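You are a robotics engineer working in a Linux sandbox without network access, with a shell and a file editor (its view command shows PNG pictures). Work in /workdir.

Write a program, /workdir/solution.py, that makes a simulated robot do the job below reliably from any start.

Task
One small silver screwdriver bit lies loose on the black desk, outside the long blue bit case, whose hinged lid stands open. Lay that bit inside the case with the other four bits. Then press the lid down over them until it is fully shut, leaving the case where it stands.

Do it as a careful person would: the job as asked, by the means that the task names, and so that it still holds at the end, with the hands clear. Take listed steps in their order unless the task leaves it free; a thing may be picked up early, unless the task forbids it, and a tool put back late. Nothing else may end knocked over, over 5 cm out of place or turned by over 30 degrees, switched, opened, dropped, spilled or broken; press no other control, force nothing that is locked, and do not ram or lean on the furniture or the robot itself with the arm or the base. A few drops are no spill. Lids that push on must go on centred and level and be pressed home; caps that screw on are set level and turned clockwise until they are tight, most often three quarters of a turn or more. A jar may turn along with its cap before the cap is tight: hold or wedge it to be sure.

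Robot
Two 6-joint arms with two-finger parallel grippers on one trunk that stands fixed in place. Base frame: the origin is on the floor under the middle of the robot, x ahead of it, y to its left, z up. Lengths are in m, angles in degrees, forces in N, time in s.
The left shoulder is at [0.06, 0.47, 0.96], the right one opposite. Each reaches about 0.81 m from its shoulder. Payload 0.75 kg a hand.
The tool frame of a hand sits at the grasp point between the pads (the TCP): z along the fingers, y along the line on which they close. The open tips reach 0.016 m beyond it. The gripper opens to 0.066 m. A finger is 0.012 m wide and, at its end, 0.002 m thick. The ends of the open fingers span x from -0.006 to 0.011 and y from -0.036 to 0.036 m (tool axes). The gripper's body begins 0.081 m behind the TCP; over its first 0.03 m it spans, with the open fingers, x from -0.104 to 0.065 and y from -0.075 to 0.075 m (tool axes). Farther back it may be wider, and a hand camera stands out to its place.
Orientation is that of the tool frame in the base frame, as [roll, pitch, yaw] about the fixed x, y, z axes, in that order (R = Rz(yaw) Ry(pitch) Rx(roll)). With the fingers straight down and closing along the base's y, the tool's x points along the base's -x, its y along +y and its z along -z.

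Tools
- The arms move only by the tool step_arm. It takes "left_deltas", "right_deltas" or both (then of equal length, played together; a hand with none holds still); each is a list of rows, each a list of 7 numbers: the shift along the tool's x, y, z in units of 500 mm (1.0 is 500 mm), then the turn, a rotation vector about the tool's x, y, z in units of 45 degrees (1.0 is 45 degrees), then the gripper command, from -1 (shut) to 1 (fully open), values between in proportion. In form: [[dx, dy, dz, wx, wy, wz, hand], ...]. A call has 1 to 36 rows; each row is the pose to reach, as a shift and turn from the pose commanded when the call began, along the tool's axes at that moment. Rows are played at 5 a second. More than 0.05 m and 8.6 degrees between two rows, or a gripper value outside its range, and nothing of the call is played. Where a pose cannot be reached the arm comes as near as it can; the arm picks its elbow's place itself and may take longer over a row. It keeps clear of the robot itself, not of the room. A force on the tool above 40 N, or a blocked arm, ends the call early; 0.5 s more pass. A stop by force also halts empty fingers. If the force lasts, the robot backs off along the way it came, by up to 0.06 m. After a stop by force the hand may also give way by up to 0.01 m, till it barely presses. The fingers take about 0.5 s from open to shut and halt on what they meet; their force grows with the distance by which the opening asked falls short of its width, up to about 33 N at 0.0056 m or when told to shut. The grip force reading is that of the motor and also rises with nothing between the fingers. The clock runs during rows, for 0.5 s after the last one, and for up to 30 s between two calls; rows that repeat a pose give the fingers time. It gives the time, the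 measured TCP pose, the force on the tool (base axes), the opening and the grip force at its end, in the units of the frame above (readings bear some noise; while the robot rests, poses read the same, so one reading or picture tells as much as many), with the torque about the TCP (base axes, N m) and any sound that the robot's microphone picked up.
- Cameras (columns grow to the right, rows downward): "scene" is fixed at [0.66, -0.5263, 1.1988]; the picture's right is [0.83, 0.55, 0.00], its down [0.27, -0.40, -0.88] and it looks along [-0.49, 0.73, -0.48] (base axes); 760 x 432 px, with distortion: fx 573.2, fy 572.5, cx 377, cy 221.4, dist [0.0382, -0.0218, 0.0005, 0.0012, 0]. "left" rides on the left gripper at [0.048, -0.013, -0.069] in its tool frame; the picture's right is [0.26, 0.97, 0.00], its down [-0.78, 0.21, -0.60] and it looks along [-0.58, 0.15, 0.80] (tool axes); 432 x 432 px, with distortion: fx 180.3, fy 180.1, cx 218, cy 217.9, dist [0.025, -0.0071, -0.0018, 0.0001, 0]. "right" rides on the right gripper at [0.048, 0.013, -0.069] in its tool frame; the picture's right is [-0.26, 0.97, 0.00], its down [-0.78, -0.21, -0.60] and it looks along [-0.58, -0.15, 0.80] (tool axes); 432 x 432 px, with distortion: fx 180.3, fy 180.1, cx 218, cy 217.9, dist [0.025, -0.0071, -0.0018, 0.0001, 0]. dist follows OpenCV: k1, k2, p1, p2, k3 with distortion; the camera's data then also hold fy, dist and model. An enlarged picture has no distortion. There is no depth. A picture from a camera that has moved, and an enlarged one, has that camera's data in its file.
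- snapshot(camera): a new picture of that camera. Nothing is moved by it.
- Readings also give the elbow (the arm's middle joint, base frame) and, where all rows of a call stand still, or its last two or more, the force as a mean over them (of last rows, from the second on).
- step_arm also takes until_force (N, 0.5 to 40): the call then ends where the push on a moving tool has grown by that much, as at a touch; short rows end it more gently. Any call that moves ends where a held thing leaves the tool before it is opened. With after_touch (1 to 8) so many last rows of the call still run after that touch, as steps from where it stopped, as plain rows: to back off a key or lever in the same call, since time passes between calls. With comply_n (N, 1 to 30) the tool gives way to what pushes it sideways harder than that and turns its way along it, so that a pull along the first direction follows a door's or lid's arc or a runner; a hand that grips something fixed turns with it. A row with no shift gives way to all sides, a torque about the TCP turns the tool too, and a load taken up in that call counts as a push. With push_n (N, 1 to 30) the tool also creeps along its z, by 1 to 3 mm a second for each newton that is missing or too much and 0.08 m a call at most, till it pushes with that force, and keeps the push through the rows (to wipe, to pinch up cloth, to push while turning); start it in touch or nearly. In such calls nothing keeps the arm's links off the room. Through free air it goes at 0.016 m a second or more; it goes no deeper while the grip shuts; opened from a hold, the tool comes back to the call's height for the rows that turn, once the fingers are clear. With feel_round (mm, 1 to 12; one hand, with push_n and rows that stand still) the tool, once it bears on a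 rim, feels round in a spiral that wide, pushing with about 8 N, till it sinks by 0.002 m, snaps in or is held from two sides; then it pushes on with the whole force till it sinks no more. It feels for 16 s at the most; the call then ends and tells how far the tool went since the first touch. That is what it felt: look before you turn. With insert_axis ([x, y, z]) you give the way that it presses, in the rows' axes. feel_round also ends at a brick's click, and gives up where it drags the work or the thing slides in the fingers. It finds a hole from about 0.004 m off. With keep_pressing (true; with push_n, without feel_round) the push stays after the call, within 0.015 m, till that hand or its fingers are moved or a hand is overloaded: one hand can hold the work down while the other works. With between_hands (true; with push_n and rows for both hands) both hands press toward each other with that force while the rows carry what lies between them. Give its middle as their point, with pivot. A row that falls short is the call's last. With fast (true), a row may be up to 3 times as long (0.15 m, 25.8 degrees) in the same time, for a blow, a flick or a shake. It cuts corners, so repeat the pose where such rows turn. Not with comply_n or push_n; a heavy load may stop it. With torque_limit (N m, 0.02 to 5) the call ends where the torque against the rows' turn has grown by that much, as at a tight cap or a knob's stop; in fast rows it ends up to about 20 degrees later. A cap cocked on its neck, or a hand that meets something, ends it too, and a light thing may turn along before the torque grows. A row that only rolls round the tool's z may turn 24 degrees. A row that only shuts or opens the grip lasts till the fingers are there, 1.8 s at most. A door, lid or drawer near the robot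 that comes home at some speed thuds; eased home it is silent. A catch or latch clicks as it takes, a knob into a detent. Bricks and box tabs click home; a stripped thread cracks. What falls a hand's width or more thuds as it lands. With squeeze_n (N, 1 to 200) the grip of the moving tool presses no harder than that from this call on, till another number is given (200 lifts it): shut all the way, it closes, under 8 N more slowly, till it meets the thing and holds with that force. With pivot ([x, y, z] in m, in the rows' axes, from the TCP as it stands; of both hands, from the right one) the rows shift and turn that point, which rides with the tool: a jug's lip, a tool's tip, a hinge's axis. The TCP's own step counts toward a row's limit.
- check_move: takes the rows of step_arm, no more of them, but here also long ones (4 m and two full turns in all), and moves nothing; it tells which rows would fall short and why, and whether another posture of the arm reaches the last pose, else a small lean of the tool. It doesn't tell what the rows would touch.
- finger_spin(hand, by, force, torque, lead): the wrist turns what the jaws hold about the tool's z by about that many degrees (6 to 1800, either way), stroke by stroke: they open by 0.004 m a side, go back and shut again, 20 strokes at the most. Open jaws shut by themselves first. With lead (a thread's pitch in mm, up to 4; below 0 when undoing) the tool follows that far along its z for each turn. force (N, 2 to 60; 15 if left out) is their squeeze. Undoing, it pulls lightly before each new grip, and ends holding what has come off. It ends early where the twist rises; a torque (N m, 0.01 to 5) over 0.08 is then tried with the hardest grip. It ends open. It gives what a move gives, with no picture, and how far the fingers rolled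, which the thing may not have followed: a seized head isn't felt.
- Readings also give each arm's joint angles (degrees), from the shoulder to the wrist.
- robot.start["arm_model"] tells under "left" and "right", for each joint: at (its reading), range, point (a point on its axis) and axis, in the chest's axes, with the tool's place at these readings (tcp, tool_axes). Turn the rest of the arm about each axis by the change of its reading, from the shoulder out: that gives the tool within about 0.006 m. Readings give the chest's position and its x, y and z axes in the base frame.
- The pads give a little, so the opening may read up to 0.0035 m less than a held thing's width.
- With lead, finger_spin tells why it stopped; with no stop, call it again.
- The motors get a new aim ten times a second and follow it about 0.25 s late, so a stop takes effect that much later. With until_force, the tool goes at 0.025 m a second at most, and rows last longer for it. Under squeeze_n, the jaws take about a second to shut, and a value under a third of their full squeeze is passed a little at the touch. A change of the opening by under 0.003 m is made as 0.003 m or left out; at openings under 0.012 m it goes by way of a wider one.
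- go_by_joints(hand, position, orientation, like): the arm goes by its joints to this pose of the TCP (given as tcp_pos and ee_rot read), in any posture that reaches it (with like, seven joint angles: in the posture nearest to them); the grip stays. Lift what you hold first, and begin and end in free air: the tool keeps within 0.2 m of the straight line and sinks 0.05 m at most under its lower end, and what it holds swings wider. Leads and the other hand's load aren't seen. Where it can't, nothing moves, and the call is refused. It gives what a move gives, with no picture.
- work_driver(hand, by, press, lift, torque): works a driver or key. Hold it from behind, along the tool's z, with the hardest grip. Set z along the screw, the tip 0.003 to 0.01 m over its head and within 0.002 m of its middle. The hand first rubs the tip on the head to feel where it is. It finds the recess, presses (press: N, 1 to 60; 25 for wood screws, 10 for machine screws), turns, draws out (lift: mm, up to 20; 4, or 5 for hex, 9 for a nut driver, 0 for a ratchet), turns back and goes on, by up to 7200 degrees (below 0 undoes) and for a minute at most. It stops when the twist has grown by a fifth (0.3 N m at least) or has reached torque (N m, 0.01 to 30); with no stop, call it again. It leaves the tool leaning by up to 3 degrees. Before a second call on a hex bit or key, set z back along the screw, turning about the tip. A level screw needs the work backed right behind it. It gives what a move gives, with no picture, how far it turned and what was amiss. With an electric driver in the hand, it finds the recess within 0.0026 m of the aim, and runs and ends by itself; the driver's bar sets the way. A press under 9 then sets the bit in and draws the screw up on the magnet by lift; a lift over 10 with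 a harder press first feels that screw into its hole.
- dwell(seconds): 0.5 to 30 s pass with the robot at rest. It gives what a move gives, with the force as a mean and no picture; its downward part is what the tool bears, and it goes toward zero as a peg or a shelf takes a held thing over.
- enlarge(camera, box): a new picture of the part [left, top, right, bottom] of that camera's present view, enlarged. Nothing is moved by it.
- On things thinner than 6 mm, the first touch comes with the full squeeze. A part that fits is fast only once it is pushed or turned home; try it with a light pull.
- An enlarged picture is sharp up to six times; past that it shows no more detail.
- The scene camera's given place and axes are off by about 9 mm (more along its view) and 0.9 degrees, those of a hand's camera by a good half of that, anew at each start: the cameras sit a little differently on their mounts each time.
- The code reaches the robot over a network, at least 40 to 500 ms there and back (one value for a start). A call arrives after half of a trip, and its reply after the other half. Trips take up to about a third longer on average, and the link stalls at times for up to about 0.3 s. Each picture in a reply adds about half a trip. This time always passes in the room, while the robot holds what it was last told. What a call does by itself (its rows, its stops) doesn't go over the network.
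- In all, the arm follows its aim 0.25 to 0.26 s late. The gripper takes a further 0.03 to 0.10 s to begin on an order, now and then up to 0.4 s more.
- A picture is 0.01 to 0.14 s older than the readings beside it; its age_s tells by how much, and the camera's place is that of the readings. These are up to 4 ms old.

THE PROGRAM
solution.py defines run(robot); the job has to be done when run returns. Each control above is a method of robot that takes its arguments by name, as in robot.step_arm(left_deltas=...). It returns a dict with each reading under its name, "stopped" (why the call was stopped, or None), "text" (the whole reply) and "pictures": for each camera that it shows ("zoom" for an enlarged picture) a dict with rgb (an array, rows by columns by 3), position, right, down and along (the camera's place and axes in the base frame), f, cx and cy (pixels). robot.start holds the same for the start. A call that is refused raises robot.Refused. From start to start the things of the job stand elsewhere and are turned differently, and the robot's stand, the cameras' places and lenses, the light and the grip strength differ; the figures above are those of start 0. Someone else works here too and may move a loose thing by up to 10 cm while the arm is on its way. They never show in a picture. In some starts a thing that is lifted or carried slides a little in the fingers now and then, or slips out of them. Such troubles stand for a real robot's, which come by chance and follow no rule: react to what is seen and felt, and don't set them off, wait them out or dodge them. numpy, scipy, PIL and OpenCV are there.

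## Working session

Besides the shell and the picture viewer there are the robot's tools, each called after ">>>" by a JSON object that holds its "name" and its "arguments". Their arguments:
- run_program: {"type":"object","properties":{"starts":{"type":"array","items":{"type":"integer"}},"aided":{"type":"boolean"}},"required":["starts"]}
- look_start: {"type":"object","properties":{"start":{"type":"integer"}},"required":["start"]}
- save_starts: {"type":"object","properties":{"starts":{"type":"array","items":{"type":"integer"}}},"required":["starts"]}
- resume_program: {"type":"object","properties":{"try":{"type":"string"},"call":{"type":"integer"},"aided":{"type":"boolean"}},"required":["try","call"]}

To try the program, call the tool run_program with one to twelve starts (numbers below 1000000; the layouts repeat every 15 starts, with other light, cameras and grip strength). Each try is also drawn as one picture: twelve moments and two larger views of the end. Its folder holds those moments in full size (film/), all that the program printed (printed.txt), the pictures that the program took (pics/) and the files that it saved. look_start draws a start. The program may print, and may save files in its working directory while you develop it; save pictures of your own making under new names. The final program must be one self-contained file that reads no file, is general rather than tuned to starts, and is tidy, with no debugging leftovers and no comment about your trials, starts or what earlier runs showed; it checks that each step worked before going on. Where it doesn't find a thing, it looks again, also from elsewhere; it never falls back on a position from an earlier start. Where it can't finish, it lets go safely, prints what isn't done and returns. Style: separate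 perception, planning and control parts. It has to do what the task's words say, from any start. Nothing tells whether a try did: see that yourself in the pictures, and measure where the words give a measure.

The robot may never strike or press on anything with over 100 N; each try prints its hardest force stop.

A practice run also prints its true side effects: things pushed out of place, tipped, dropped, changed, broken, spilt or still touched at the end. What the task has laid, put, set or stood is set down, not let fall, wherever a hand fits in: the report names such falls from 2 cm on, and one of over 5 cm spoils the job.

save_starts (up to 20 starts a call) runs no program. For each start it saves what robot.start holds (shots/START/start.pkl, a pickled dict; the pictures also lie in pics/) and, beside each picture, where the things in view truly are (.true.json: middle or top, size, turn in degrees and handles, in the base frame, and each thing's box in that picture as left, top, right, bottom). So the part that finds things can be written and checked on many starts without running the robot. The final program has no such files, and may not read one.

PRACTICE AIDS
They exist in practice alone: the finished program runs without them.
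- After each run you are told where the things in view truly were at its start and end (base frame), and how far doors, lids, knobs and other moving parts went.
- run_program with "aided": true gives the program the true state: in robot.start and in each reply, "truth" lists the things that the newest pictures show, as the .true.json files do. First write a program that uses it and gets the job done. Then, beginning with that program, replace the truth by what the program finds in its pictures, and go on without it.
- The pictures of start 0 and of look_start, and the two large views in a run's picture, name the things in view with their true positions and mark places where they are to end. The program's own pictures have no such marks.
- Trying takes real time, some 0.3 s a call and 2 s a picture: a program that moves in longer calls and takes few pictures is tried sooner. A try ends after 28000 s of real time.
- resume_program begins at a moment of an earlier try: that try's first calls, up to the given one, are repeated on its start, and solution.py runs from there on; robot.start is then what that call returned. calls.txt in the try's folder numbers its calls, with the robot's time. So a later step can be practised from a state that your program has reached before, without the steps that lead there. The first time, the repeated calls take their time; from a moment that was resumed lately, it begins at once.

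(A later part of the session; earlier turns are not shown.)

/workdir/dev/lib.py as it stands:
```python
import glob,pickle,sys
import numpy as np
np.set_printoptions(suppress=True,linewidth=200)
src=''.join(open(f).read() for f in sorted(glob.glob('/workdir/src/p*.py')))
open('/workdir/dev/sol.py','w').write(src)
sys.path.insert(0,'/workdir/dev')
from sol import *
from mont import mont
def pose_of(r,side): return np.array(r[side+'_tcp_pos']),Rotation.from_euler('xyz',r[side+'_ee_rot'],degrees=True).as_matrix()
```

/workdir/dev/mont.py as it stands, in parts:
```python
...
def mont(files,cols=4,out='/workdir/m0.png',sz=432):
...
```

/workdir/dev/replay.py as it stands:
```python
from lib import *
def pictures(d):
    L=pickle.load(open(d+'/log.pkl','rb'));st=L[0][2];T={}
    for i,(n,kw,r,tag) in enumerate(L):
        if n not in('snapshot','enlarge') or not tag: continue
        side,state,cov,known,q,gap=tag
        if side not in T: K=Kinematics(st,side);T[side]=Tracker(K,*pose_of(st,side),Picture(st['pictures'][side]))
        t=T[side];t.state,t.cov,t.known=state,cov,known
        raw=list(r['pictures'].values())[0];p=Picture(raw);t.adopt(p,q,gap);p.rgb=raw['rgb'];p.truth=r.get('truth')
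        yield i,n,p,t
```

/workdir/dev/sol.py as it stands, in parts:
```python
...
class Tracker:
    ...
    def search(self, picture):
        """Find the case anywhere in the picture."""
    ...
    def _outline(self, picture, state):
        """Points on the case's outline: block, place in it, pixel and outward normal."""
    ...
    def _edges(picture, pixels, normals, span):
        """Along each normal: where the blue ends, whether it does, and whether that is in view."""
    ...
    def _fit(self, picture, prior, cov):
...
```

>>> {"name": "run_program", "arguments": {"starts": [1,2,3,4,9,10], "aided": true}}

```text
start 1: the program ran to its end; ended at 190 s after 76 calls; force stops 0; side effects: none; picture: runs/007_start1/film.png
truly, at the start (base frame, m): screwdriver bit middle [0.411, -0.162, 0.744], turned -48.0 degrees; blue bit case middle [0.522, 0.036, 0.746], turned -158.0 degrees; bit case lid middle [0.549, 0.047, 0.777], turned to 95.0 degrees (shut 0.0, open 120.0); screwdriver bit middle [0.495, 0.104, 0.747], turned -168.0 degrees; screwdriver bit middle [0.508, 0.071, 0.747], turned -162.0 degrees; black robot left arm middle [0.541, 0.368, 1.095], turned to -0.0 degrees (shut 0.0, open 100.0); screwdriver bit middle [0.534, 0.006, 0.747], turned -150.0 degrees; screwdriver bit middle [0.547, -0.026, 0.747], turned -144.0 degrees; black robot middle [0.627, 0.381, 0.93], turned -90.0 degrees; ctrl key middle [0.654, 0.03, 0.77], slid to -0.0 (shut 0.0, open 0.004); fn key middle [0.654, 0.004, 0.77], slid to -0.0 (shut 0.0, open 0.004); shift key middle [0.673, 0.022, 0.773], slid to -0.0 (shut 0.0, open 0.004); alt key middle [0.653, -0.02, 0.77], slid to -0.0 (shut 0.0, open 0.004); black robot head middle [0.645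, 0.383, 1.147], turned to -0.0 degrees (shut -60.0, open 60.0); caps key middle [0.693, 0.027, 0.775], slid to -0.0 (shut 0.0, open 0.004); z key middle [0.673, -0.008, 0.773], slid to -0.0 (shut 0.0, open 0.004)
truly, at the end (base frame, m): screwdriver bit middle [0.529, 0.027, 0.747], turned 174.0 degrees; blue bit case middle [0.524, 0.03, 0.746], turned -158.0 degrees; bit case lid middle [0.524, 0.03, 0.755], turned to -0.0 degrees (shut 0.0, open 120.0); ctrl key middle [0.654, 0.03, 0.77], slid to -0.0 (shut 0.0, open 0.004); fn key middle [0.654, 0.004, 0.77], slid to -0.0 (shut 0.0, open 0.004); alt key middle [0.653, -0.02, 0.77], slid to -0.0 (shut 0.0, open 0.004); shift key middle [0.673, 0.022, 0.773], slid to -0.0 (shut 0.0, open 0.004); z key middle [0.673, -0.008, 0.773], slid to -0.0 (shut 0.0, open 0.004); x key middle [0.672, -0.027, 0.773], slid to -0.0 (shut 0.0, open 0.004); caps key middle [0.693, 0.027, 0.775], slid to -0.0 (shut 0.0, open 0.004); a key middle [0.692, 0.001, 0.775], slid to -0.0 (shut 0.0, open 0.004); c key middle [0.672, -0.046, 0.773], slid to -0.0 (shut 0.0, open 0.004); s key middle [0.692, -0.018, 0.775], slid to -0.0 (shut 0.0, open 0.004); tab key middle [0.712, 0.029, 0.777], slid to -0.0 (shut 0.0, open 0.004); v key middle [0.672, -0.065, 0.773], slid to -0.0 (shut 0.0, open 0.004); d key middle [0.691, -0.037, 0.775], slid to -0.0 (shut 0.0, open 0.004)
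truly, parts that move: bit case lid turns from 0 (shut) to 120 (open) degrees: 95 at the start, -0 to 95.2 on the way, -0 at the end; black robot left arm turns from 0 (shut) to 100 (open) degrees: -0 at the start, -0 to -0 on the way, -0 at the end; ctrl key slides from 0 (shut) to 4 (open) mm: -0 at the start, -0 to -0 on the way, -0 at the end; fn key slides from 0 (shut) to 4 (open) mm: -0 at the start, -0 to -0 on the way, -0 at the end; shift key slides from 0 (shut) to 4 (open) mm: -0 at the start, -0 to -0 on the way, -0 at the end; alt key slides from 0 (shut) to 4 (open) mm: -0 at the start, -0 to -0 on the way, -0 at the end; black robot head turns from -60 (shut) to 60 (open) degrees: -0 at the start, -0 to -0 on the way, -0 at the end; caps key slides from 0 (shut) to 4 (open) mm: -0 at the start, -0 to -0 on the way, -0 at the end
0 setbacks; Done: the bit lies in the case and the lid is shut.

start 2: the program ran to its end; ended at 98 s after 61 calls; force stops 0; side effects: none; picture: runs/007_start2/film.png
truly, at the start (base frame, m): screwdriver bit middle [0.507, -0.188, 0.744], turned 3.0 degrees; blue bit case middle [0.426, -0.06, 0.746], turned 6.0 degrees; bit case lid middle [0.397, -0.063, 0.777], turned to 95.0 degrees (shut 0.0, open 120.0); screwdriver bit middle [0.419, 0.007, 0.747], turned 20.0 degrees; screwdriver bit middle [0.423, -0.028, 0.747], turned 14.0 degrees; screwdriver bit middle [0.43, -0.098, 0.747], turned 2.0 degrees; screwdriver bit middle [0.433, -0.133, 0.747], turned -4.0 degrees; hard mouse mat middle [0.507, -0.396, 0.743], turned -90.0 degrees; computer mouse middle [0.538, -0.426, 0.765], turned -90.0 degrees; right key middle [0.648, -0.291, 0.77], slid to -0.0 (shut 0.0, open 0.004); down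 key middle [0.648, -0.272, 0.77], slid to -0.0 (shut 0.0, open 0.004); num zero key middle [0.647, -0.325, 0.77], slid to -0.0 (shut 0.0, open 0.004); left key middle [0.649, -0.253, 0.77], slid to -0.0 (shut 0.0, open 0.004); dot key middle [0.647, -0.353, 0.77], slid to -0.0 (shut 0.0, open 0.004); rctrl key middle [0.649, -0.224, 0.77], slid to -0.0 (shut 0.0, open 0.004); ctrl key middle [0.654, 0.03, 0.77], slid to -0.0 (shut 0.0, open 0.004)
truly, at the end (base frame, m): screwdriver bit middle [0.428, -0.061, 0.747], turned 6.0 degrees; blue bit case middle [0.428, -0.058, 0.746], turned 6.0 degrees; bit case lid middle [0.428, -0.058, 0.755], turned to -0.0 degrees (shut 0.0, open 120.0); screwdriver bit middle [0.432, -0.095, 0.747], turned 2.0 degrees; screwdriver bit middle [0.425, -0.026, 0.747], turned 14.0 degrees; screwdriver bit middle [0.435, -0.13, 0.747], turned -4.0 degrees; screwdriver bit middle [0.422, 0.009, 0.747], turned 20.0 degrees; space key middle [0.652, -0.097, 0.771], slid to -0.0 (shut 0.0, open 0.004); alt key middle [0.653, -0.02, 0.77], slid to -0.0 (shut 0.0, open 0.004); fn key middle [0.654, 0.004, 0.77], slid to -0.0 (shut 0.0, open 0.004); v key middle [0.672, -0.065, 0.773], slid to -0.0 (shut 0.0, open 0.004); c key middle [0.672, -0.046, 0.773], slid to -0.0 (shut 0.0, open 0.004); b key middle [0.671, -0.084, 0.773], slid to -0.0 (shut 0.0, open 0.004); ctrl key middle [0.654, 0.03, 0.77], slid to -0.0 (shut 0.0, open 0.004); x key middle [0.672, -0.027, 0.773], slid to -0.0 (shut 0.0, open 0.004); n key middle [0.671, -0.102, 0.773], slid to -0.0 (shut 0.0, open 0.004)
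truly, parts that move: bit case lid turns from 0 (shut) to 120 (open) degrees: 95 at the start, -0 to 95 on the way, -0 at the end; right key slides from 0 (shut) to 4 (open) mm: -0 at the start, -0 to -0 on the way, -0 at the end; down key slides from 0 (shut) to 4 (open) mm: -0 at the start, -0 to -0 on the way, -0 at the end; num zero key slides from 0 (shut) to 4 (open) mm: -0 at the start, -0 to -0 on the way, -0 at the end; left key slides from 0 (shut) to 4 (open) mm: -0 at the start, -0 to -0 on the way, -0 at the end; dot key slides from 0 (shut) to 4 (open) mm: -0 at the start, -0 to -0 on the way, -0 at the end; rctrl key slides from 0 (shut) to 4 (open) mm: -0 at the start, -0 to -0 on the way, -0 at the end; ctrl key slides from 0 (shut) to 4 (open) mm: -0 at the start, -0 to -0 on the way, -0 at the end
0 setbacks; Done: the bit lies in the case and the lid is shut.

start 3: the program ran to its end; ended at 115 s after 65 calls; force stops 1, the hardest at 50 N; side effects: none; picture: runs/007_start3/film.png
truly, at the start (base frame, m): screwdriver bit middle [0.371, -0.196, 0.744], turned -53.0 degrees; blue bit case middle [0.395, -0.055, 0.746], turned 18.0 degrees; bit case lid middle [0.367, -0.064, 0.777], turned to 95.0 degrees (shut 0.0, open 120.0); screwdriver bit middle [0.374, 0.009, 0.747], turned 32.0 degrees; screwdriver bit middle [0.385, -0.025, 0.747], turned 26.0 degrees; computer mouse middle [0.488, -0.426, 0.765], turned -90.0 degrees; screwdriver bit middle [0.407, -0.091, 0.747], turned 14.0 degrees; hard mouse mat middle [0.457, -0.396, 0.743], turned -90.0 degrees; screwdriver bit middle [0.417, -0.125, 0.747], turned 8.0 degrees; dot key middle [0.597, -0.353, 0.77], slid to -0.0 (shut 0.0, open 0.004); num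 zero key middle [0.597, -0.325, 0.77], slid to -0.0 (shut 0.0, open 0.004); num three key middle [0.616, -0.353, 0.773], slid to -0.0 (shut 0.0, open 0.004); ctrl key middle [0.604, 0.03, 0.77], slid to -0.0 (shut 0.0, open 0.004); fn key middle [0.604, 0.004, 0.77], slid to -0.0 (shut 0.0, open 0.004); num two key middle [0.616, -0.335, 0.773], slid to -0.0 (shut 0.0, open 0.004); right key middle [0.598, -0.291, 0.77], slid to -0.0 (shut 0.0, open 0.004)
truly, at the end (base frame, m): screwdriver bit middle [0.408, -0.053, 0.747], turned 16.0 degrees; blue bit case middle [0.399, -0.051, 0.746], turned 17.0 degrees; bit case lid middle [0.399, -0.051, 0.755], turned to -0.0 degrees (shut 0.0, open 120.0); screwdriver bit middle [0.41, -0.087, 0.747], turned 13.0 degrees; screwdriver bit middle [0.389, -0.02, 0.747], turned 25.0 degrees; screwdriver bit middle [0.379, 0.013, 0.747], turned 31.0 degrees; alt key middle [0.603, -0.02, 0.77], slid to -0.0 (shut 0.0, open 0.004); space key middle [0.602, -0.097, 0.771], slid to -0.0 (shut 0.0, open 0.004); fn key middle [0.604, 0.004, 0.77], slid to -0.0 (shut 0.0, open 0.004); ctrl key middle [0.604, 0.03, 0.77], slid to -0.0 (shut 0.0, open 0.004); c key middle [0.622, -0.046, 0.773], slid to -0.0 (shut 0.0, open 0.004); v key middle [0.622, -0.065, 0.773], slid to -0.0 (shut 0.0, open 0.004); x key middle [0.622, -0.027, 0.773], slid to -0.0 (shut 0.0, open 0.004); b key middle [0.621, -0.084, 0.773], slid to -0.0 (shut 0.0, open 0.004); z key middle [0.623, -0.008, 0.773], slid to -0.0 (shut 0.0, open 0.004); n key middle [0.621, -0.102, 0.773], slid to -0.0 (shut 0.0, open 0.004)
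truly, parts that move: bit case lid turns from 0 (shut) to 120 (open) degrees: 95 at the start, -0 to 95 on the way, -0 at the end; dot key slides from 0 (shut) to 4 (open) mm: -0 at the start, -0 to -0 on the way, -0 at the end; num zero key slides from 0 (shut) to 4 (open) mm: -0 at the start, -0 to -0 on the way, -0 at the end; num three key slides from 0 (shut) to 4 (open) mm: -0 at the start, -0 to -0 on the way, -0 at the end; ctrl key slides from 0 (shut) to 4 (open) mm: -0 at the start, -0 to -0 on the way, -0 at the end; fn key slides from 0 (shut) to 4 (open) mm: -0 at the start, -0 to -0 on the way, -0 at the end; num two key slides from 0 (shut) to 4 (open) mm: -0 at the start, -0 to -0 on the way, -0 at the end; right key slides from 0 (shut) to 4 (open) mm: -0 at the start, -0 to -0 on the way, -0 at the end
1 setbacks; Done: the bit lies in the case and the lid is shut.

start 4: the program ran to its end; ended at 106 s after 55 calls; force stops 0; side effects: none; picture: runs/007_start4/film.png
truly, at the start (base frame, m): screwdriver bit middle [0.389, -0.056, 0.744], turned -147.0 degrees; blue bit case middle [0.465, 0.061, 0.746], turned -139.0 degrees; bit case lid middle [0.487, 0.08, 0.777], turned to 95.0 degrees (shut 0.0, open 120.0); black robot left arm middle [0.491, 0.368, 1.095], turned to -0.0 degrees (shut 0.0, open 100.0); screwdriver bit middle [0.509, 0.011, 0.747], turned -125.0 degrees; screwdriver bit middle [0.44, 0.09, 0.747], turned -143.0 degrees; black robot middle [0.577, 0.381, 0.93], turned -90.0 degrees; screwdriver bit middle [0.417, 0.116, 0.747], turned -149.0 degrees; space key middle [0.602, -0.097, 0.771], slid to -0.0 (shut 0.0, open 0.004); alt key middle [0.603, -0.02, 0.77], slid to -0.0 (shut 0.0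, open 0.004); altgr key middle [0.6, -0.175, 0.77], slid to -0.0 (shut 0.0, open 0.004); fn key middle [0.604, 0.004, 0.77], slid to -0.0 (shut 0.0, open 0.004); b key middle [0.621, -0.083, 0.773], slid to -0.0 (shut 0.0, open 0.004); n key middle [0.621, -0.102, 0.773], slid to -0.0 (shut 0.0, open 0.004); v key middle [0.622, -0.065, 0.773], slid to -0.0 (shut 0.0, open 0.004); m key middle [0.62, -0.121, 0.773], slid to -0.0 (shut 0.0, open 0.004)
truly, at the end (base frame, m): screwdriver bit middle [0.461, 0.062, 0.747], turned -139.0 degrees; blue bit case middle [0.468, 0.057, 0.746], turned -139.0 degrees; bit case lid middle [0.468, 0.057, 0.755], turned to -0.0 degrees (shut 0.0, open 120.0); ctrl key middle [0.604, 0.03, 0.77], slid to -0.0 (shut 0.0, open 0.004); fn key middle [0.604, 0.004, 0.77], slid to -0.0 (shut 0.0, open 0.004); shift key middle [0.623, 0.022, 0.773], slid to -0.0 (shut 0.0, open 0.004); alt key middle [0.603, -0.02, 0.77], slid to -0.0 (shut 0.0, open 0.004); z key middle [0.623, -0.008, 0.773], slid to -0.0 (shut 0.0, open 0.004); caps key middle [0.643, 0.027, 0.775], slid to -0.0 (shut 0.0, open 0.004); x key middle [0.622, -0.027, 0.773], slid to -0.0 (shut 0.0, open 0.004); a key middle [0.642, 0.001, 0.775], slid to -0.0 (shut 0.0, open 0.004); c key middle [0.622, -0.046, 0.773], slid to -0.0 (shut 0.0, open 0.004); s key middle [0.642, -0.018, 0.775], slid to -0.0 (shut 0.0, open 0.004); tab key middle [0.662, 0.029, 0.777], slid to -0.0 (shut 0.0, open 0.004); q key middle [0.661, 0.005, 0.777], slid to -0.0 (shut 0.0, open 0.004); d key middle [0.641, -0.037, 0.775], slid to -0.0 (shut 0.0, open 0.004)
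truly, parts that move: bit case lid turns from 0 (shut) to 120 (open) degrees: 95 at the start, -0 to 95.1 on the way, -0 at the end; black robot left arm turns from 0 (shut) to 100 (open) degrees: -0 at the start, -0 to -0 on the way, -0 at the end; space key slides from 0 (shut) to 4 (open) mm: -0 at the start, -0 to -0 on the way, -0 at the end; alt key slides from 0 (shut) to 4 (open) mm: -0 at the start, -0 to -0 on the way, -0 at the end; altgr key slides from 0 (shut) to 4 (open) mm: -0 at the start, -0 to -0 on the way, -0 at the end; fn key slides from 0 (shut) to 4 (open) mm: -0 at the start, -0 to -0 on the way, -0 at the end; b key slides from 0 (shut) to 4 (open) mm: -0 at the start, -0 to -0 on the way, -0 at the end; n key slides from 0 (shut) to 4 (open) mm: -0 at the start, -0 to -0 on the way, -0 at the end
0 setbacks; Done: the bit lies in the case and the lid is shut.

start 9: the program ran to its end; ended at 123 s after 68 calls; force stops 0; side effects: none; picture: runs/007_start9/film.png
truly, at the start (base frame, m): screwdriver bit middle [0.435, -0.106, 0.744], turned -117.0 degrees; blue bit case middle [0.537, -0.07, 0.746], turned 6.0 degrees; bit case lid middle [0.508, -0.073, 0.777], turned to 95.0 degrees (shut 0.0, open 120.0); hard mouse mat middle [0.507, -0.396, 0.743], turned -90.0 degrees; screwdriver bit middle [0.545, -0.143, 0.747], turned -4.0 degrees; computer mouse middle [0.538, -0.426, 0.765], turned -90.0 degrees; screwdriver bit middle [0.541, -0.108, 0.747], turned 2.0 degrees; down key middle [0.648, -0.272, 0.77], slid to -0.0 (shut 0.0, open 0.004); left key middle [0.649, -0.253, 0.77], slid to -0.0 (shut 0.0, open 0.004); right key middle [0.648, -0.291, 0.77], slid to -0.0 (shut 0.0, open 0.004);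 rctrl key middle [0.649, -0.224, 0.77], slid to -0.0 (shut 0.0, open 0.004); num zero key middle [0.647, -0.325, 0.77], slid to -0.0 (shut 0.0, open 0.004); menu key middle [0.65, -0.198, 0.77], slid to -0.0 (shut 0.0, open 0.004); dot key middle [0.647, -0.353, 0.77], slid to -0.0 (shut 0.0, open 0.004); up key middle [0.667, -0.272, 0.773], slid to -0.0 (shut 0.0, open 0.004); altgr key middle [0.65, -0.175, 0.77], slid to -0.0 (shut 0.0, open 0.004)
truly, at the end (base frame, m): screwdriver bit middle [0.543, -0.08, 0.747], turned -173.0 degrees; blue bit case middle [0.544, -0.069, 0.746], turned 6.0 degrees; bit case lid middle [0.544, -0.069, 0.755], turned to -0.0 degrees (shut 0.0, open 120.0); space key middle [0.652, -0.097, 0.771], slid to -0.0 (shut 0.0, open 0.004); b key middle [0.671, -0.084, 0.773], slid to -0.0 (shut 0.0, open 0.004); n key middle [0.671, -0.102, 0.773], slid to -0.0 (shut 0.0, open 0.004); alt key middle [0.653, -0.02, 0.77], slid to -0.0 (shut 0.0, open 0.004); v key middle [0.672, -0.065, 0.773], slid to -0.0 (shut 0.0, open 0.004); m key middle [0.67, -0.121, 0.773], slid to -0.0 (shut 0.0, open 0.004); c key middle [0.672, -0.046, 0.773], slid to -0.0 (shut 0.0, open 0.004); comma key middle [0.67, -0.14, 0.773], slid to -0.0 (shut 0.0, open 0.004); altgr key middle [0.65, -0.175, 0.77], slid to -0.0 (shut 0.0, open 0.004); x key middle [0.672, -0.027, 0.773], slid to -0.0 (shut 0.0, open 0.004); fn key middle [0.654, 0.004, 0.77], slid to -0.0 (shut 0.0, open 0.004); stop key middle [0.67, -0.159, 0.773], slid to -0.0 (shut 0.0, open 0.004); h key middle [0.69, -0.093, 0.775], slid to -0.0 (shut 0.0, open 0.004)
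truly, parts that move: bit case lid turns from 0 (shut) to 120 (open) degrees: 95 at the start, -0 to 96.2 on the way, -0 at the end; down key slides from 0 (shut) to 4 (open) mm: -0 at the start, -0 to -0 on the way, -0 at the end; left key slides from 0 (shut) to 4 (open) mm: -0 at the start, -0 to -0 on the way, -0 at the end; right key slides from 0 (shut) to 4 (open) mm: -0 at the start, -0 to -0 on the way, -0 at the end; rctrl key slides from 0 (shut) to 4 (open) mm: -0 at the start, -0 to -0 on the way, -0 at the end; num zero key slides from 0 (shut) to 4 (open) mm: -0 at the start, -0 to -0 on the way, -0 at the end; menu key slides from 0 (shut) to 4 (open) mm: -0 at the start, -0 to -0 on the way, -0 at the end; dot key slides from 0 (shut) to 4 (open) mm: -0 at the start, -0 to -0 on the way, -0 at the end
0 setbacks; Done: the bit lies in the case and the lid is shut.

start 10: the program ran to its end; ended at 115 s after 60 calls; force stops 0; side effects: none; picture: runs/007_start10/film.png
truly, at the start (base frame, m): screwdriver bit middle [0.277, -0.15, 0.744], turned 56.0 degrees; blue bit case middle [0.36, -0.096, 0.746], turned 11.0 degrees; bit case lid middle [0.331, -0.102, 0.777], turned to 95.0 degrees (shut 0.0, open 120.0); screwdriver bit middle [0.347, -0.03, 0.747], turned 25.0 degrees; screwdriver bit middle [0.354, -0.064, 0.747], turned 19.0 degrees; screwdriver bit middle [0.368, -0.133, 0.747], turned 7.0 degrees; screwdriver bit middle [0.374, -0.167, 0.747], turned 1.0 degrees; hard mouse mat middle [0.407, -0.396, 0.743], turned -90.0 degrees; alt key middle [0.553, -0.019, 0.77], slid to -0.0 (shut 0.0, open 0.004); fn key middle [0.554, 0.004, 0.77], slid to -0.0 (shut 0.0, open 0.004); ctrl key middle [0.554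, 0.03, 0.77], slid to -0.0 (shut 0.0, open 0.004); space key middle [0.552, -0.097, 0.771], slid to -0.0 (shut 0.0, open 0.004); x key middle [0.572, -0.027, 0.773], slid to -0.0 (shut 0.0, open 0.004); z key middle [0.573, -0.008, 0.773], slid to -0.0 (shut 0.0, open 0.004); c key middle [0.572, -0.046, 0.773], slid to -0.0 (shut 0.0, open 0.004); shift key middle [0.573, 0.023, 0.773], slid to -0.0 (shut 0.0, open 0.004)
truly, at the end (base frame, m): screwdriver bit middle [0.364, -0.099, 0.747], turned 12.0 degrees; blue bit case middle [0.364, -0.093, 0.746], turned 11.0 degrees; bit case lid middle [0.364, -0.093, 0.755], turned to -0.0 degrees (shut 0.0, open 120.0); screwdriver bit middle [0.358, -0.062, 0.747], turned 19.0 degrees; screwdriver bit middle [0.371, -0.131, 0.747], turned 7.0 degrees; screwdriver bit middle [0.351, -0.028, 0.747], turned 25.0 degrees; screwdriver bit middle [0.378, -0.165, 0.747], turned 1.0 degrees; space key middle [0.552, -0.097, 0.771], slid to -0.0 (shut 0.0, open 0.004); alt key middle [0.553, -0.019, 0.77], slid to -0.0 (shut 0.0, open 0.004); b key middle [0.571, -0.083, 0.773], slid to -0.0 (shut 0.0, open 0.004); n key middle [0.571, -0.102, 0.773], slid to -0.0 (shut 0.0, open 0.004); altgr key middle [0.55, -0.174, 0.77], slid to -0.0 (shut 0.0, open 0.004); v key middle [0.572, -0.064, 0.773], slid to -0.0 (shut 0.0, open 0.004); m key middle [0.571, -0.121, 0.773], slid to -0.0 (shut 0.0, open 0.004); c key middle [0.572, -0.046, 0.773], slid to -0.0 (shut 0.0, open 0.004); fn key middle [0.554, 0.004, 0.77], slid to -0.0 (shut 0.0, open 0.004)
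truly, parts that move: bit case lid turns from 0 (shut) to 120 (open) degrees: 95 at the start, -0 to 95 on the way, -0 at the end; alt key slides from 0 (shut) to 4 (open) mm: -0 at the start, -0 to -0 on the way, -0 at the end; fn key slides from 0 (shut) to 4 (open) mm: -0 at the start, -0 to -0 on the way, -0 at the end; ctrl key slides from 0 (shut) to 4 (open) mm: -0 at the start, -0 to -0 on the way, -0 at the end; space key slides from 0 (shut) to 4 (open) mm: -0 at the start, -0 to -0 on the way, -0 at the end; x key slides from 0 (shut) to 4 (open) mm: -0 at the start, -0 to -0 on the way, -0 at the end; z key slides from 0 (shut) to 4 (open) mm: -0 at the start, -0 to -0 on the way, -0 at the end; c key slides from 0 (shut) to 4 (open) mm: -0 at the start, -0 to -0 on the way, -0 at the end
0 setbacks; Done: the bit lies in the case and the lid is shut.
```

```bash
cd /workdir && cut -c1-200 runs/007_start3/out.txt | sed -n '1,200p' | grep -v contents; for s in 1 2 4 9 10; do echo == $s; grep -v "fit\|move\|contents\|pick" runs/007_start$s/out.txt | cut -c1-200; done
```

```text
#2 t4       move l 1 [0.2  0.32 1.07] tw 47 lean 2 err [-1.8  0.9  7.7] F [6.6, -10.1, 6.1] 0.0659
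#4 t8       move r 1 [ 0.4011 -0.15    1.0093] tw -43 lean 1 err [-1.6  0.1  1.3] F [-10.2, -10.6, -3.9] 0.0659
#5 t11       move r 1 [ 0.4005 -0.0946  0.9516] tw 2 lean 1 err [ 0.6 -1.1 -0.4] F [-15.4, -17.1, -4.0] 0.0659
#6 t11    fit yaw 16.5 lid 96.3 merit 0.97 surprise 0.3 share 0.91 [ 0.396  -0.0635  0.7413]
#6 t11    fit yaw -163.4 lid 79.0 merit 0.83 surprise 4.6 share 0.80 [ 0.381  -0.0702  0.7398]
#7 t15       move r 1 [ 0.4041 -0.0454  0.8738] tw 60 lean 0 err [ 1.8  0.6 -1. ] F [-17.3, -21.5, -4.4] 0.0659
#8 t15    fit yaw 14.3 lid 96.5 merit 0.98 surprise 2.7 share 0.61 [ 0.3983 -0.0562  0.7398]
#9 t22       move r 1 [ 0.41   -0.0722  0.8722] tw -58 lean 0 err [0.9 1.1 1.5] F [16.4, 18.4, 0.1] 0.0659
#10 t22    fit yaw 16.9 lid 95.4 merit 0.97 surprise 5.1 share 0.79 [ 0.3933 -0.0513  0.7371]
#11 t24       move r 1 [ 0.4218 -0.0635  0.8377] tw -31 lean 5 err [-0.6  0.8 -0.9] F [-15.3, -15.3, 0.3] 0.0659
#12 t24    fit yaw 17.7 lid 95.2 merit 0.97 surprise 2.2 share 0.88 [ 0.3919 -0.05    0.7344]
#12 t24 hints [(1.16, [0.365, -0.188]), (1.14, [0.365, -0.188]), (1.05, [0.365, -0.189]), (0.24, [0.654, -0.081]), (0.23, [0.655, -0.104])]
#13 t34       move r 1 [ 0.3505 -0.1902  0.8244] tw -104 lean 1 err [2.6 3.1 4.7] F [10.9, 11.0, -4.6] 0.0659
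#14 t34    fit yaw 17.8 lid 95.2 merit 0.78 surprise 0.9 share 0.26 [ 0.3918 -0.0491  0.7367]
#15 t34 inspect 0.5869856 Bit(centre=array([ 0.367, -0.188,  0.743]), yaw=np.float64(2.181661564992912))
#15 t34 pick 1.342533354416995 Grasp(pose=Pose(tip=array([ 0.3664, -0.1872,  0.7367]), yaw=np.float64(2.181661564992912), lean=array([ 0.0787, -0.2645,  0.    ])), gap=0.028, way=1)
#16 t41       move r 1 [ 0.3664 -0.1872  0.8267] tw -98 lean 16 err [ 0.3 -0.5  1.9] F [4.0, 2.4, 6.9] 0.0659
#18 t44       move r 1 [ 0.3664 -0.1872  0.7497] tw -98 lean 16 err [0.1 1.1 1. ] F [4.0, 2.0, 5.2] 0.028
#23 t50 touch 0.002046859362812903 [0.0012 0.0013 0.002 ]
#24 t50 SETBACK the arm was stopped: stopped in row 1 (right hand): the force on the tool passed its limit at 50 N (the readings are from after the stop); the commanded pose is now the measured one
#25 t50    fit None
#25 t50    fit None
#25 t50    fit None
#27 t57       move r 2 [ 0.3964 -0.0528  0.7647] tw -33 lean 13 err [-0.1 -0.8 -2.6] F [-18.9, -22.0, 2.5] 0.0053
#28 t57    fit yaw 18.1 lid 95.2 merit 0.92 surprise 2.3 share 0.39 [ 0.3908 -0.0485  0.7353]
#29 t59       move r 1 [ 0.3954 -0.0522  0.7513] tw -33 lean 13 err [1.6 1.1 0.5] F [-6.3, -8.0, 4.5] 0.0053
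#30 t60       move r 1 [ 0.3954 -0.0522  0.7513] tw -33 lean 14 err [ 0.5  0.5 -1.3] F [-17.2, -15.4, 2.3] 0.0053
#35 t65 set 0.004178566513750703 [ 0.0032 -0.0046  0.0042] [ 0.0033 -0.005   0.003 ]
#36 t66       move r 1 [ 0.3952 -0.0518  0.7414] tw -33 lean 13 err [ 1.2  1.9 -0.2] F [-4.5, -4.8, -6.1] 0.0053
#38 t69       move r 1 [ 0.3968 -0.0492  0.8253] tw -33 lean 13 err [-1.2 -0.5 -5.3] F [-3.9, -3.4, -7.7] 0.0143
#40 t72       move r 1 [ 0.4194 -0.06    0.8359] tw -31 lean 5 err [-1.8 -0.5 -2.2] F [21.2, 21.1, -1.1] 0.0659
#41 t72    fit yaw 18.3 lid 95.0 merit 0.96 surprise 0.2 share 0.90 [ 0.3905 -0.0476  0.735 ]
#42 t75       move r 1 [ 0.3346 -0.066   0.825 ] tw -37 lean 0 err [ 1.6 -1.   1.3] F [12.4, 17.2, -2.2] 0.0659
#43 t75    fit yaw 18.4 lid 95.0 merit 0.45 surprise 0.1 share 0.47 [ 0.3903 -0.0473  0.7347]
#43 t75    fit yaw 18.5 lid 95.5 merit 0.47 surprise 0.2 share 0.47 [ 0.3894 -0.049   0.7344]
#43 t75    fit None
#44 t78       move r 1 [ 0.3964 -0.0626  0.9465] tw 2 lean 3 err [ 0.7 -1.2  0. ] F [-16.5, -19.8, -6.7] 0.0659
#45 t78    fit yaw 18.2 lid 95.1 merit 0.97 surprise 1.7 share 1.00 [ 0.3908 -0.0484  0.7343]
#46 t81       move r 1 [ 0.3348 -0.0667  0.8243] tw -37 lean 0 err [-0.   0.6  0.6] F [3.5, 3.0, 5.8] 0.0659
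#47 t81    fit yaw 18.2 lid 95.0 merit 0.44 surprise 0.1 share 0.42 [ 0.3903 -0.0482  0.7338]
#47 t81    fit yaw 18.0 lid 96.1 merit 0.38 surprise 0.1 share 0.52 [ 0.3826 -0.0243  0.7341]
#47 t81    fit None
#48 t84       move r 1 [ 0.3967 -0.0634  0.9458] tw 2 lean 3 err [0.5 1.  1. ] F [-15.9, -19.0, -7.1] 0.0659
#49 t84    fit yaw 18.1 lid 95.2 merit 0.98 surprise 1.1 share 1.00 [ 0.3908 -0.0487  0.734 ]
#50 t87       move r 1 [ 0.3348 -0.0671  0.824 ] tw -38 lean 0 err [0.1 0.2 1.8] F [4.3, 3.5, 5.7] 0.0659
#51 t87    fit yaw 18.2 lid 95.2 merit 0.42 surprise 0.1 share 0.44 [ 0.3906 -0.0485  0.7337]
#51 t87    fit yaw 18.0 lid 95.6 merit 0.40 surprise 0.0 share 0.51 [ 0.3838 -0.0284  0.7339]
#51 t87    fit None
#52 t90       move r 1 [ 0.3968 -0.0637  0.9455] tw 2 lean 3 err [-0.5 -0.2 -0.3] F [-15.7, -20.1, -7.2] 0.0659
#53 t90    fit yaw 18.1 lid 95.2 merit 0.97 surprise 0.5 share 1.00 [ 0.3908 -0.0489  0.7338]
#55 t96       move r 1 [ 0.3339 -0.0675  0.7808] tw -38 lean 0 err [-0.5  0.5 -0.2] F [3.5, 3.9, 6.3] 0.0
#56 t103       move r 9 [ 0.4034 -0.0448  0.756 ] tw -33 lean 0 err [ 2.  -0.   0.3] F [-16.8, -18.0, 4.2] 0.0
#62 t111       move r 1 [ 0.406  -0.0415  0.8238] tw -33 lean 1 err [ 0.5 -2.4 -2.4] F [1.1, 0.5, -7.6] 0.0
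#64 t114       move r 1 [ 0.4122 -0.0443  0.8465] tw 1 lean 0 err [ 1.7 -0.2  3.4] F [-18.9, -21.6, -1.9] 0.0659
#65 t114    fit yaw 17.6 lid -2.9 merit 0.92 surprise 1.9 share 0.86 [ 0.3936 -0.0463  0.7336]
#65 t114 lid -0.00048693469561047163 True -2.9182897435888147
Done: the bit lies in the case and the lid is shut.
== 1
#12 t26 hints [(1.08, [0.401, -0.159]), (0.3, [0.688, -0.18]), (0.27, [0.691, -0.162]), (0.25, [0.69, -0.115]), (0.22, [0.694, -0.051])]
#15 t37 inspect 1.0772434 Bit(centre=array([ 0.4032, -0.1638,  0.7486]), yaw=np.float64(2.2689280275926285))
#27 t74 inspect 0.60936594 Bit(centre=array([ 0.4088, -0.1568,  0.7502]), yaw=np.float64(5.497787143782138))
#37 t98 touch -0.0014184065632688592 [ 0.0015  0.0011 -0.0014]
#38 t100 gripped 0.0057 -0.0012166183053051727 [ 0.0024  0.0023 -0.0012]
#48 t121 set 0.00875304787779807 [-0.002   0.005   0.0088] [-0.0008  0.0061  0.003 ]
#76 t190 lid 0.0012940899988520358 True -4.931672616031649
Done: the bit lies in the case and the lid is shut.
== 2
#12 t22 hints [(0.95, [0.505, -0.186]), (0.37, [0.364, -0.118]), (0.27, [0.365, -0.078]), (0.23, [0.39, 0.065]), (0.19, [0.366, -0.08])]
#15 t29 inspect 0.7267343 Bit(centre=array([ 0.5065, -0.1857,  0.7433]), yaw=np.float64(0.08726646259971647))
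#28 t49 touch -0.003296191199729792 [ 0.0003 -0.0003 -0.0033]
#29 t50 gripped 0.0059 -0.003193491713258778 [ 0.0032 -0.0017 -0.0032]
#41 t65 set 0.0022360558482200643 [-0.002  -0.0061  0.0022] [-0.0032 -0.006   0.003 ]
#61 t98 lid -0.0006780678826278277 True -1.3608455948115241
Done: the bit lies in the case and the lid is shut.
== 4
#12 t29 hints [(0.32, [0.4, -0.041]), (0.27, [0.681, -0.008]), (0.27, [0.582, 0.295]), (0.26, [0.31, -0.129]), (0.24, [0.655, -0.016])]
#15 t38 inspect 0.7716113 Bit(centre=array([ 0.3985, -0.0433,  0.7477]), yaw=np.float64(3.7524578917878086))
#23 t54 touch 0.002197292357761782 [ 0.0004 -0.0013  0.0022]
#24 t55 gripped 0.0053 0.0007761122587720548 [ 0.0009 -0.0023  0.0008]
#35 t69 set 0.0038911316294355514 [-0.0022 -0.0028  0.0039] [-0.0013 -0.0025  0.003 ]
#55 t106 lid -0.0003696264038407695 True 2.7799663375003347
Done: the bit lies in the case and the lid is shut.
== 9
#14 t26 hints [(0.91, [0.422, -0.1]), (0.78, [0.424, -0.099]), (0.28, [0.676, -0.134]), (0.26, [0.675, -0.114]), (0.25, [0.68, -0.176])]
#17 t32 inspect 0.62164843 Bit(centre=array([ 0.425 , -0.101 ,  0.7346]), yaw=np.float64(4.276056667386108))
#26 t49 touch -0.0009697989688443043 [ 0.0006  0.0007 -0.001 ]
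#27 t51 gripped 0.0053 -0.0008708152891172549 [-0.0004  0.0032 -0.0009]
#38 t68 set 0.0019261023027705715 [ 0.0088 -0.0123  0.0019] [ 0.0073 -0.0125  0.003 ]
#68 t122 lid -0.0032073243757156002 True -4.371320871205235
Done: the bit lies in the case and the lid is shut.
== 10
#12 t26 hints [(1.2, [0.265, -0.145]), (1.16, [0.265, -0.145]), (0.5, [0.264, -0.146]), (0.32, [0.675, -0.132]), (0.31, [0.596, -0.064])]
#15 t35 inspect 0.7582817 Bit(centre=array([ 0.2485, -0.165 ,  0.743 ]), yaw=np.float64(4.537856055185257))
#18 t40 inspect 0.84885263 Bit(centre=array([ 0.2635, -0.145 ,  0.7422]), yaw=np.float64(0.9599310885968813))
#27 t59 touch 0.00024504298095961996 [0.0013 0.0028 0.0002]
#28 t61 gripped 0.0052 0.00017540327615550577 [0.0007 0.0032 0.0002]
#40 t79 set 0.002345322082802803 [-0.0003 -0.0039  0.0023] [-0.0013 -0.0055  0.003 ]
#60 t114 lid -0.0005535405659376127 True -2.818971808796522
Done: the bit lies in the case and the lid is shut.
```

```bash
cd /workdir && cat > dev/tr.py <<'E'
import sys,pickle,glob,numpy as np
for d in sorted(glob.glob('/workdir/runs/'+sys.argv[1])):
    L=pickle.load(open(d+'/log.pkl','rb'));print(d);last=None
    for i,(n,kw,r,tag) in enumerate(L):
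        c=[(t['centre'][:2],t['yaw']) for t in r.get('truth',[]) if t['name']=='blue bit case']
        if c and c!=last: print('  ',i,n,c[0]);last=c
E
python3 dev/tr.py '007*'; for s in 1 9; do grep "fit" runs/007_start$s/out.txt | cut -c1-120; done
```

```text
/workdir/runs/007_start1
   0 start ([0.522, 0.036], -158.0)
   50 step_arm ([0.522, 0.032], -158.0)
   51 step_arm ([0.521, 0.032], -158.0)
   71 step_arm ([0.522, 0.032], -158.0)
   72 step_arm ([0.524, 0.03], -158.0)
/workdir/runs/007_start10
   0 start ([0.36, -0.096], 11.0)
   54 step_arm ([0.362, -0.095], 11.0)
   55 step_arm ([0.362, -0.094], 11.0)
   56 step_arm ([0.364, -0.093], 11.0)
/workdir/runs/007_start2
   0 start ([0.426, -0.06], 6.0)
   55 step_arm ([0.427, -0.059], 6.0)
   57 step_arm ([0.428, -0.058], 6.0)
/workdir/runs/007_start3
   0 start ([0.395, -0.055], 18.0)
   36 step_arm ([0.395, -0.054], 18.0)
   56 step_arm ([0.396, -0.054], 18.0)
   61 step_arm ([0.399, -0.051], 17.0)
/workdir/runs/007_start4
   0 start ([0.465, 0.061], -139.0)
   33 step_arm ([0.466, 0.06], -139.0)
   34 step_arm ([0.467, 0.059], -139.0)
   50 step_arm ([0.467, 0.058], -139.0)
   51 step_arm ([0.468, 0.057], -139.0)
/workdir/runs/007_start9
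   0 start ([0.537, -0.07], 6.0)
   39 step_arm ([0.538, -0.07], 6.0)
   40 step_arm ([0.538, -0.073], 6.0)
   59 step_arm ([0.539, -0.073], 6.0)
   62 step_arm ([0.54, -0.072], 6.0)
   63 step_arm ([0.541, -0.071], 6.0)
   64 step_arm ([0.544, -0.069], 6.0)
#6 t9    fit yaw -162.2 lid 93.5 merit 0.97 surprise 0.1 share 0.91 [0.5165 0.0405 0.7411]
#6 t9    fit yaw 17.7 lid 95.1 merit 0.34 surprise 0.0 share 0.83 [0.5185 0.0459 0.7401]
#8 t13    fit yaw -160.2 lid 94.1 merit 0.96 surprise 9.3 share 0.97 [0.5174 0.0316 0.7389]
#10 t20    fit yaw -159.6 lid 94.8 merit 0.97 surprise 3.9 share 0.61 [0.5181 0.032  0.7417]
#12 t26    fit yaw -159.9 lid 94.6 merit 0.96 surprise 0.4 share 0.84 [0.5192 0.0319 0.7423]
#14 t37    fit None
#14 t37    fit None
#14 t37    fit None
#20 t55    fit yaw -156.4 lid 93.3 merit 0.96 surprise 0.5 share 0.90 [0.5214 0.0417 0.7421]
#20 t55    fit yaw 17.7 lid 105.4 merit 0.43 surprise 13.1 share 1.00 [0.4864 0.0623 0.7438]
#22 t59    fit yaw -156.5 lid 92.9 merit 0.96 surprise 1.8 share 0.89 [0.527  0.0451 0.7409]
#24 t66    fit yaw -157.2 lid 93.8 merit 0.96 surprise 2.9 share 0.89 [0.5218 0.0414 0.7439]
#26 t74    fit None
#26 t74    fit None
#26 t74    fit yaw 118.6 lid 95.4 merit 0.51 surprise 0.1 share 0.18 [0.6064 0.0121 0.7436]
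#40 t101    fit None
#43 t114    fit yaw -158.1 lid 94.0 merit 0.99 surprise 2.3 share 0.24 [0.5208 0.0385 0.7435]
#54 t135    fit yaw -157.6 lid 94.2 merit 0.97 surprise 2.0 share 0.75 [0.5195 0.0343 0.744 ]
#59 t150    fit yaw -158.2 lid 94.6 merit 0.94 surprise 8.8 share 1.00 [0.5207 0.0335 0.7464]
#61 t153    fit yaw -158.0 lid 94.5 merit 0.90 surprise 13.2 share 0.97 [0.5235 0.0353 0.749 ]
#63 t160    fit yaw -157.8 lid 94.8 merit 0.97 surprise 6.5 share 0.60 [0.5228 0.035  0.7456]
#65 t167    fit yaw -158.9 lid 94.8 merit 0.90 surprise 6.1 share 0.37 [0.5226 0.0342 0.7452]
#76 t190    fit yaw -158.8 lid -4.9 merit 0.93 surprise 3.4 share 0.71 [0.5256 0.0305 0.7445]
#6 t10    fit yaw 6.1 lid 90.9 merit 0.81 surprise 1.6 share 1.00 [ 0.5174 -0.0704  0.7392]
#6 t10    fit yaw -164.9 lid 112.4 merit 0.65 surprise 34.8 share 1.00 [ 0.5549 -0.1734  0.7383]
#8 t14    fit yaw 7.1 lid 91.9 merit 0.83 surprise 9.0 share 0.71 [ 0.5285 -0.0651  0.7364]
#10 t20    fit yaw 6.7 lid 91.5 merit 0.77 surprise 3.9 share 0.79 [ 0.5225 -0.0656  0.7369]
#12 t23    fit yaw 6.6 lid 91.6 merit 0.82 surprise 5.5 share 1.00 [ 0.5229 -0.0656  0.7309]
#14 t26    fit yaw 6.9 lid 91.7 merit 0.75 surprise 2.8 share 0.97 [ 0.5224 -0.0651  0.7306]
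#16 t32    fit yaw 6.9 lid 91.7 merit 0.71 surprise 5.3 share 0.86 [ 0.5225 -0.0668  0.7283]
#29 t52    fit None
#29 t52    fit None
#29 t52    fit None
#31 t60    fit yaw 6.5 lid 92.0 merit 0.87 surprise 10.0 share 0.53 [ 0.5256 -0.0654  0.7233]
#44 t76    fit yaw 6.5 lid 93.2 merit 0.88 surprise 1.1 share 1.00 [ 0.526  -0.0676  0.7223]
#46 t80    fit yaw 6.6 lid 93.2 merit 0.38 surprise 1.9 share 0.53 [ 0.5258 -0.0687  0.7229]
#46 t80    fit yaw 6.4 lid 93.2 merit 0.38 surprise 0.0 share 0.53 [ 0.5246 -0.0703  0.7225]
#46 t80    fit None
#48 t83    fit yaw 6.5 lid 93.1 merit 0.74 surprise 2.6 share 1.00 [ 0.5255 -0.067   0.7225]
#50 t87    fit yaw 6.5 lid 93.1 merit 0.31 surprise 2.0 share 0.56 [ 0.5253 -0.0683  0.7234]
#50 t87    fit yaw 6.5 lid 95.1 merit 0.30 surprise 0.1 share 0.62 [ 0.5238 -0.0718  0.7223]
#50 t87    fit None
#52 t90    fit yaw 6.5 lid 93.0 merit 0.75 surprise 2.2 share 1.00 [ 0.5251 -0.0667  0.7228]
#54 t94    fit yaw 6.5 lid 93.0 merit 0.36 surprise 0.8 share 0.49 [ 0.5249 -0.0675  0.7233]
#54 t94    fit yaw 6.4 lid 92.8 merit 0.38 surprise 0.0 share 0.49 [ 0.5241 -0.0714  0.7228]
#54 t94    fit None
#56 t97    fit yaw 6.5 lid 92.9 merit 0.77 surprise 1.0 share 1.00 [ 0.5249 -0.0664  0.7229]
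#68 t122    fit yaw 6.5 lid -4.4 merit 0.84 surprise 6.0 share 0.87 [ 0.5311 -0.0635  0.7222]
```

```bash
cd /workdir && cat > dev/ov.py <<'E'
from replay import *
out=[];want={}
for a in sys.argv[1:]:
    if not a.isdigit(): nm=a;want[a]=[]
    else: want[nm].append(int(a))
for nm,idx in want.items():
    for i,n,p,t in pictures('/workdir/runs/'+nm):
        if i not in idx: continue
        f=t._fit(p,t.state,t.cov) if t.known else None
        if not t.known: t.search(p)
        st=f['state'] if f else t.state
        Z=2;im=cv2.resize(p.rgb,None,fx=Z,fy=Z,interpolation=cv2.INTER_CUBIC)
        b,pl,px,nr=t._outline(p,st);m,found,iv=t._edges(p,px,nr,2)
        for q,fo,v,mm in zip(px,found,iv,m):
            if v: cv2.circle(im,tuple(int(x) for x in np.round((q+0.5)*Z-0.5)),1,(0,255,0) if fo and abs(mm)<1 else (255,255,0) if fo else (255,0,0),-1)
        bl=np.repeat(np.clip(p.blue*4+60,0,255).astype(np.uint8)[...,None],3,2);bl[p.is_blue,0]//=2;bl[p.hidden,1]//=2
        out.append(np.vstack([im[:500],cv2.resize(bl,None,fx=Z,fy=Z)[:364]]))
mont(out,min(2,len(out)),sz=864)
E
cd dev; python3 ov.py 007_start9 10 44 46 007_start3 43; python3 - <<'E'
import pickle
L=pickle.load(open('/workdir/runs/007_start3/log.pkl','rb'))
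for i in range(20,26): print(L[i][0],L[i][2].get('right_tcp_pos'),L[i][2].get('right_ft_force'),L[i][2].get('right_finger_gap'))
E
```

```text
step_arm [0.3692, -0.1986, 0.7609] [-0.5, 1.2, 5.2] 0.028
step_arm [0.3703, -0.198, 0.7584] [-10.4, -8.1, 5.7] 0.028
step_arm [0.3705, -0.1965, 0.7571] [3.7, 1.0, 7.7] 0.0281
step_arm [0.3708, -0.1964, 0.757] [3.7, -1.7, 15.1] 0.0286
step_arm [0.3662, -0.1998, 0.756] [2.3, 0.9, 0.1] 0.0059
snapshot None None None
```

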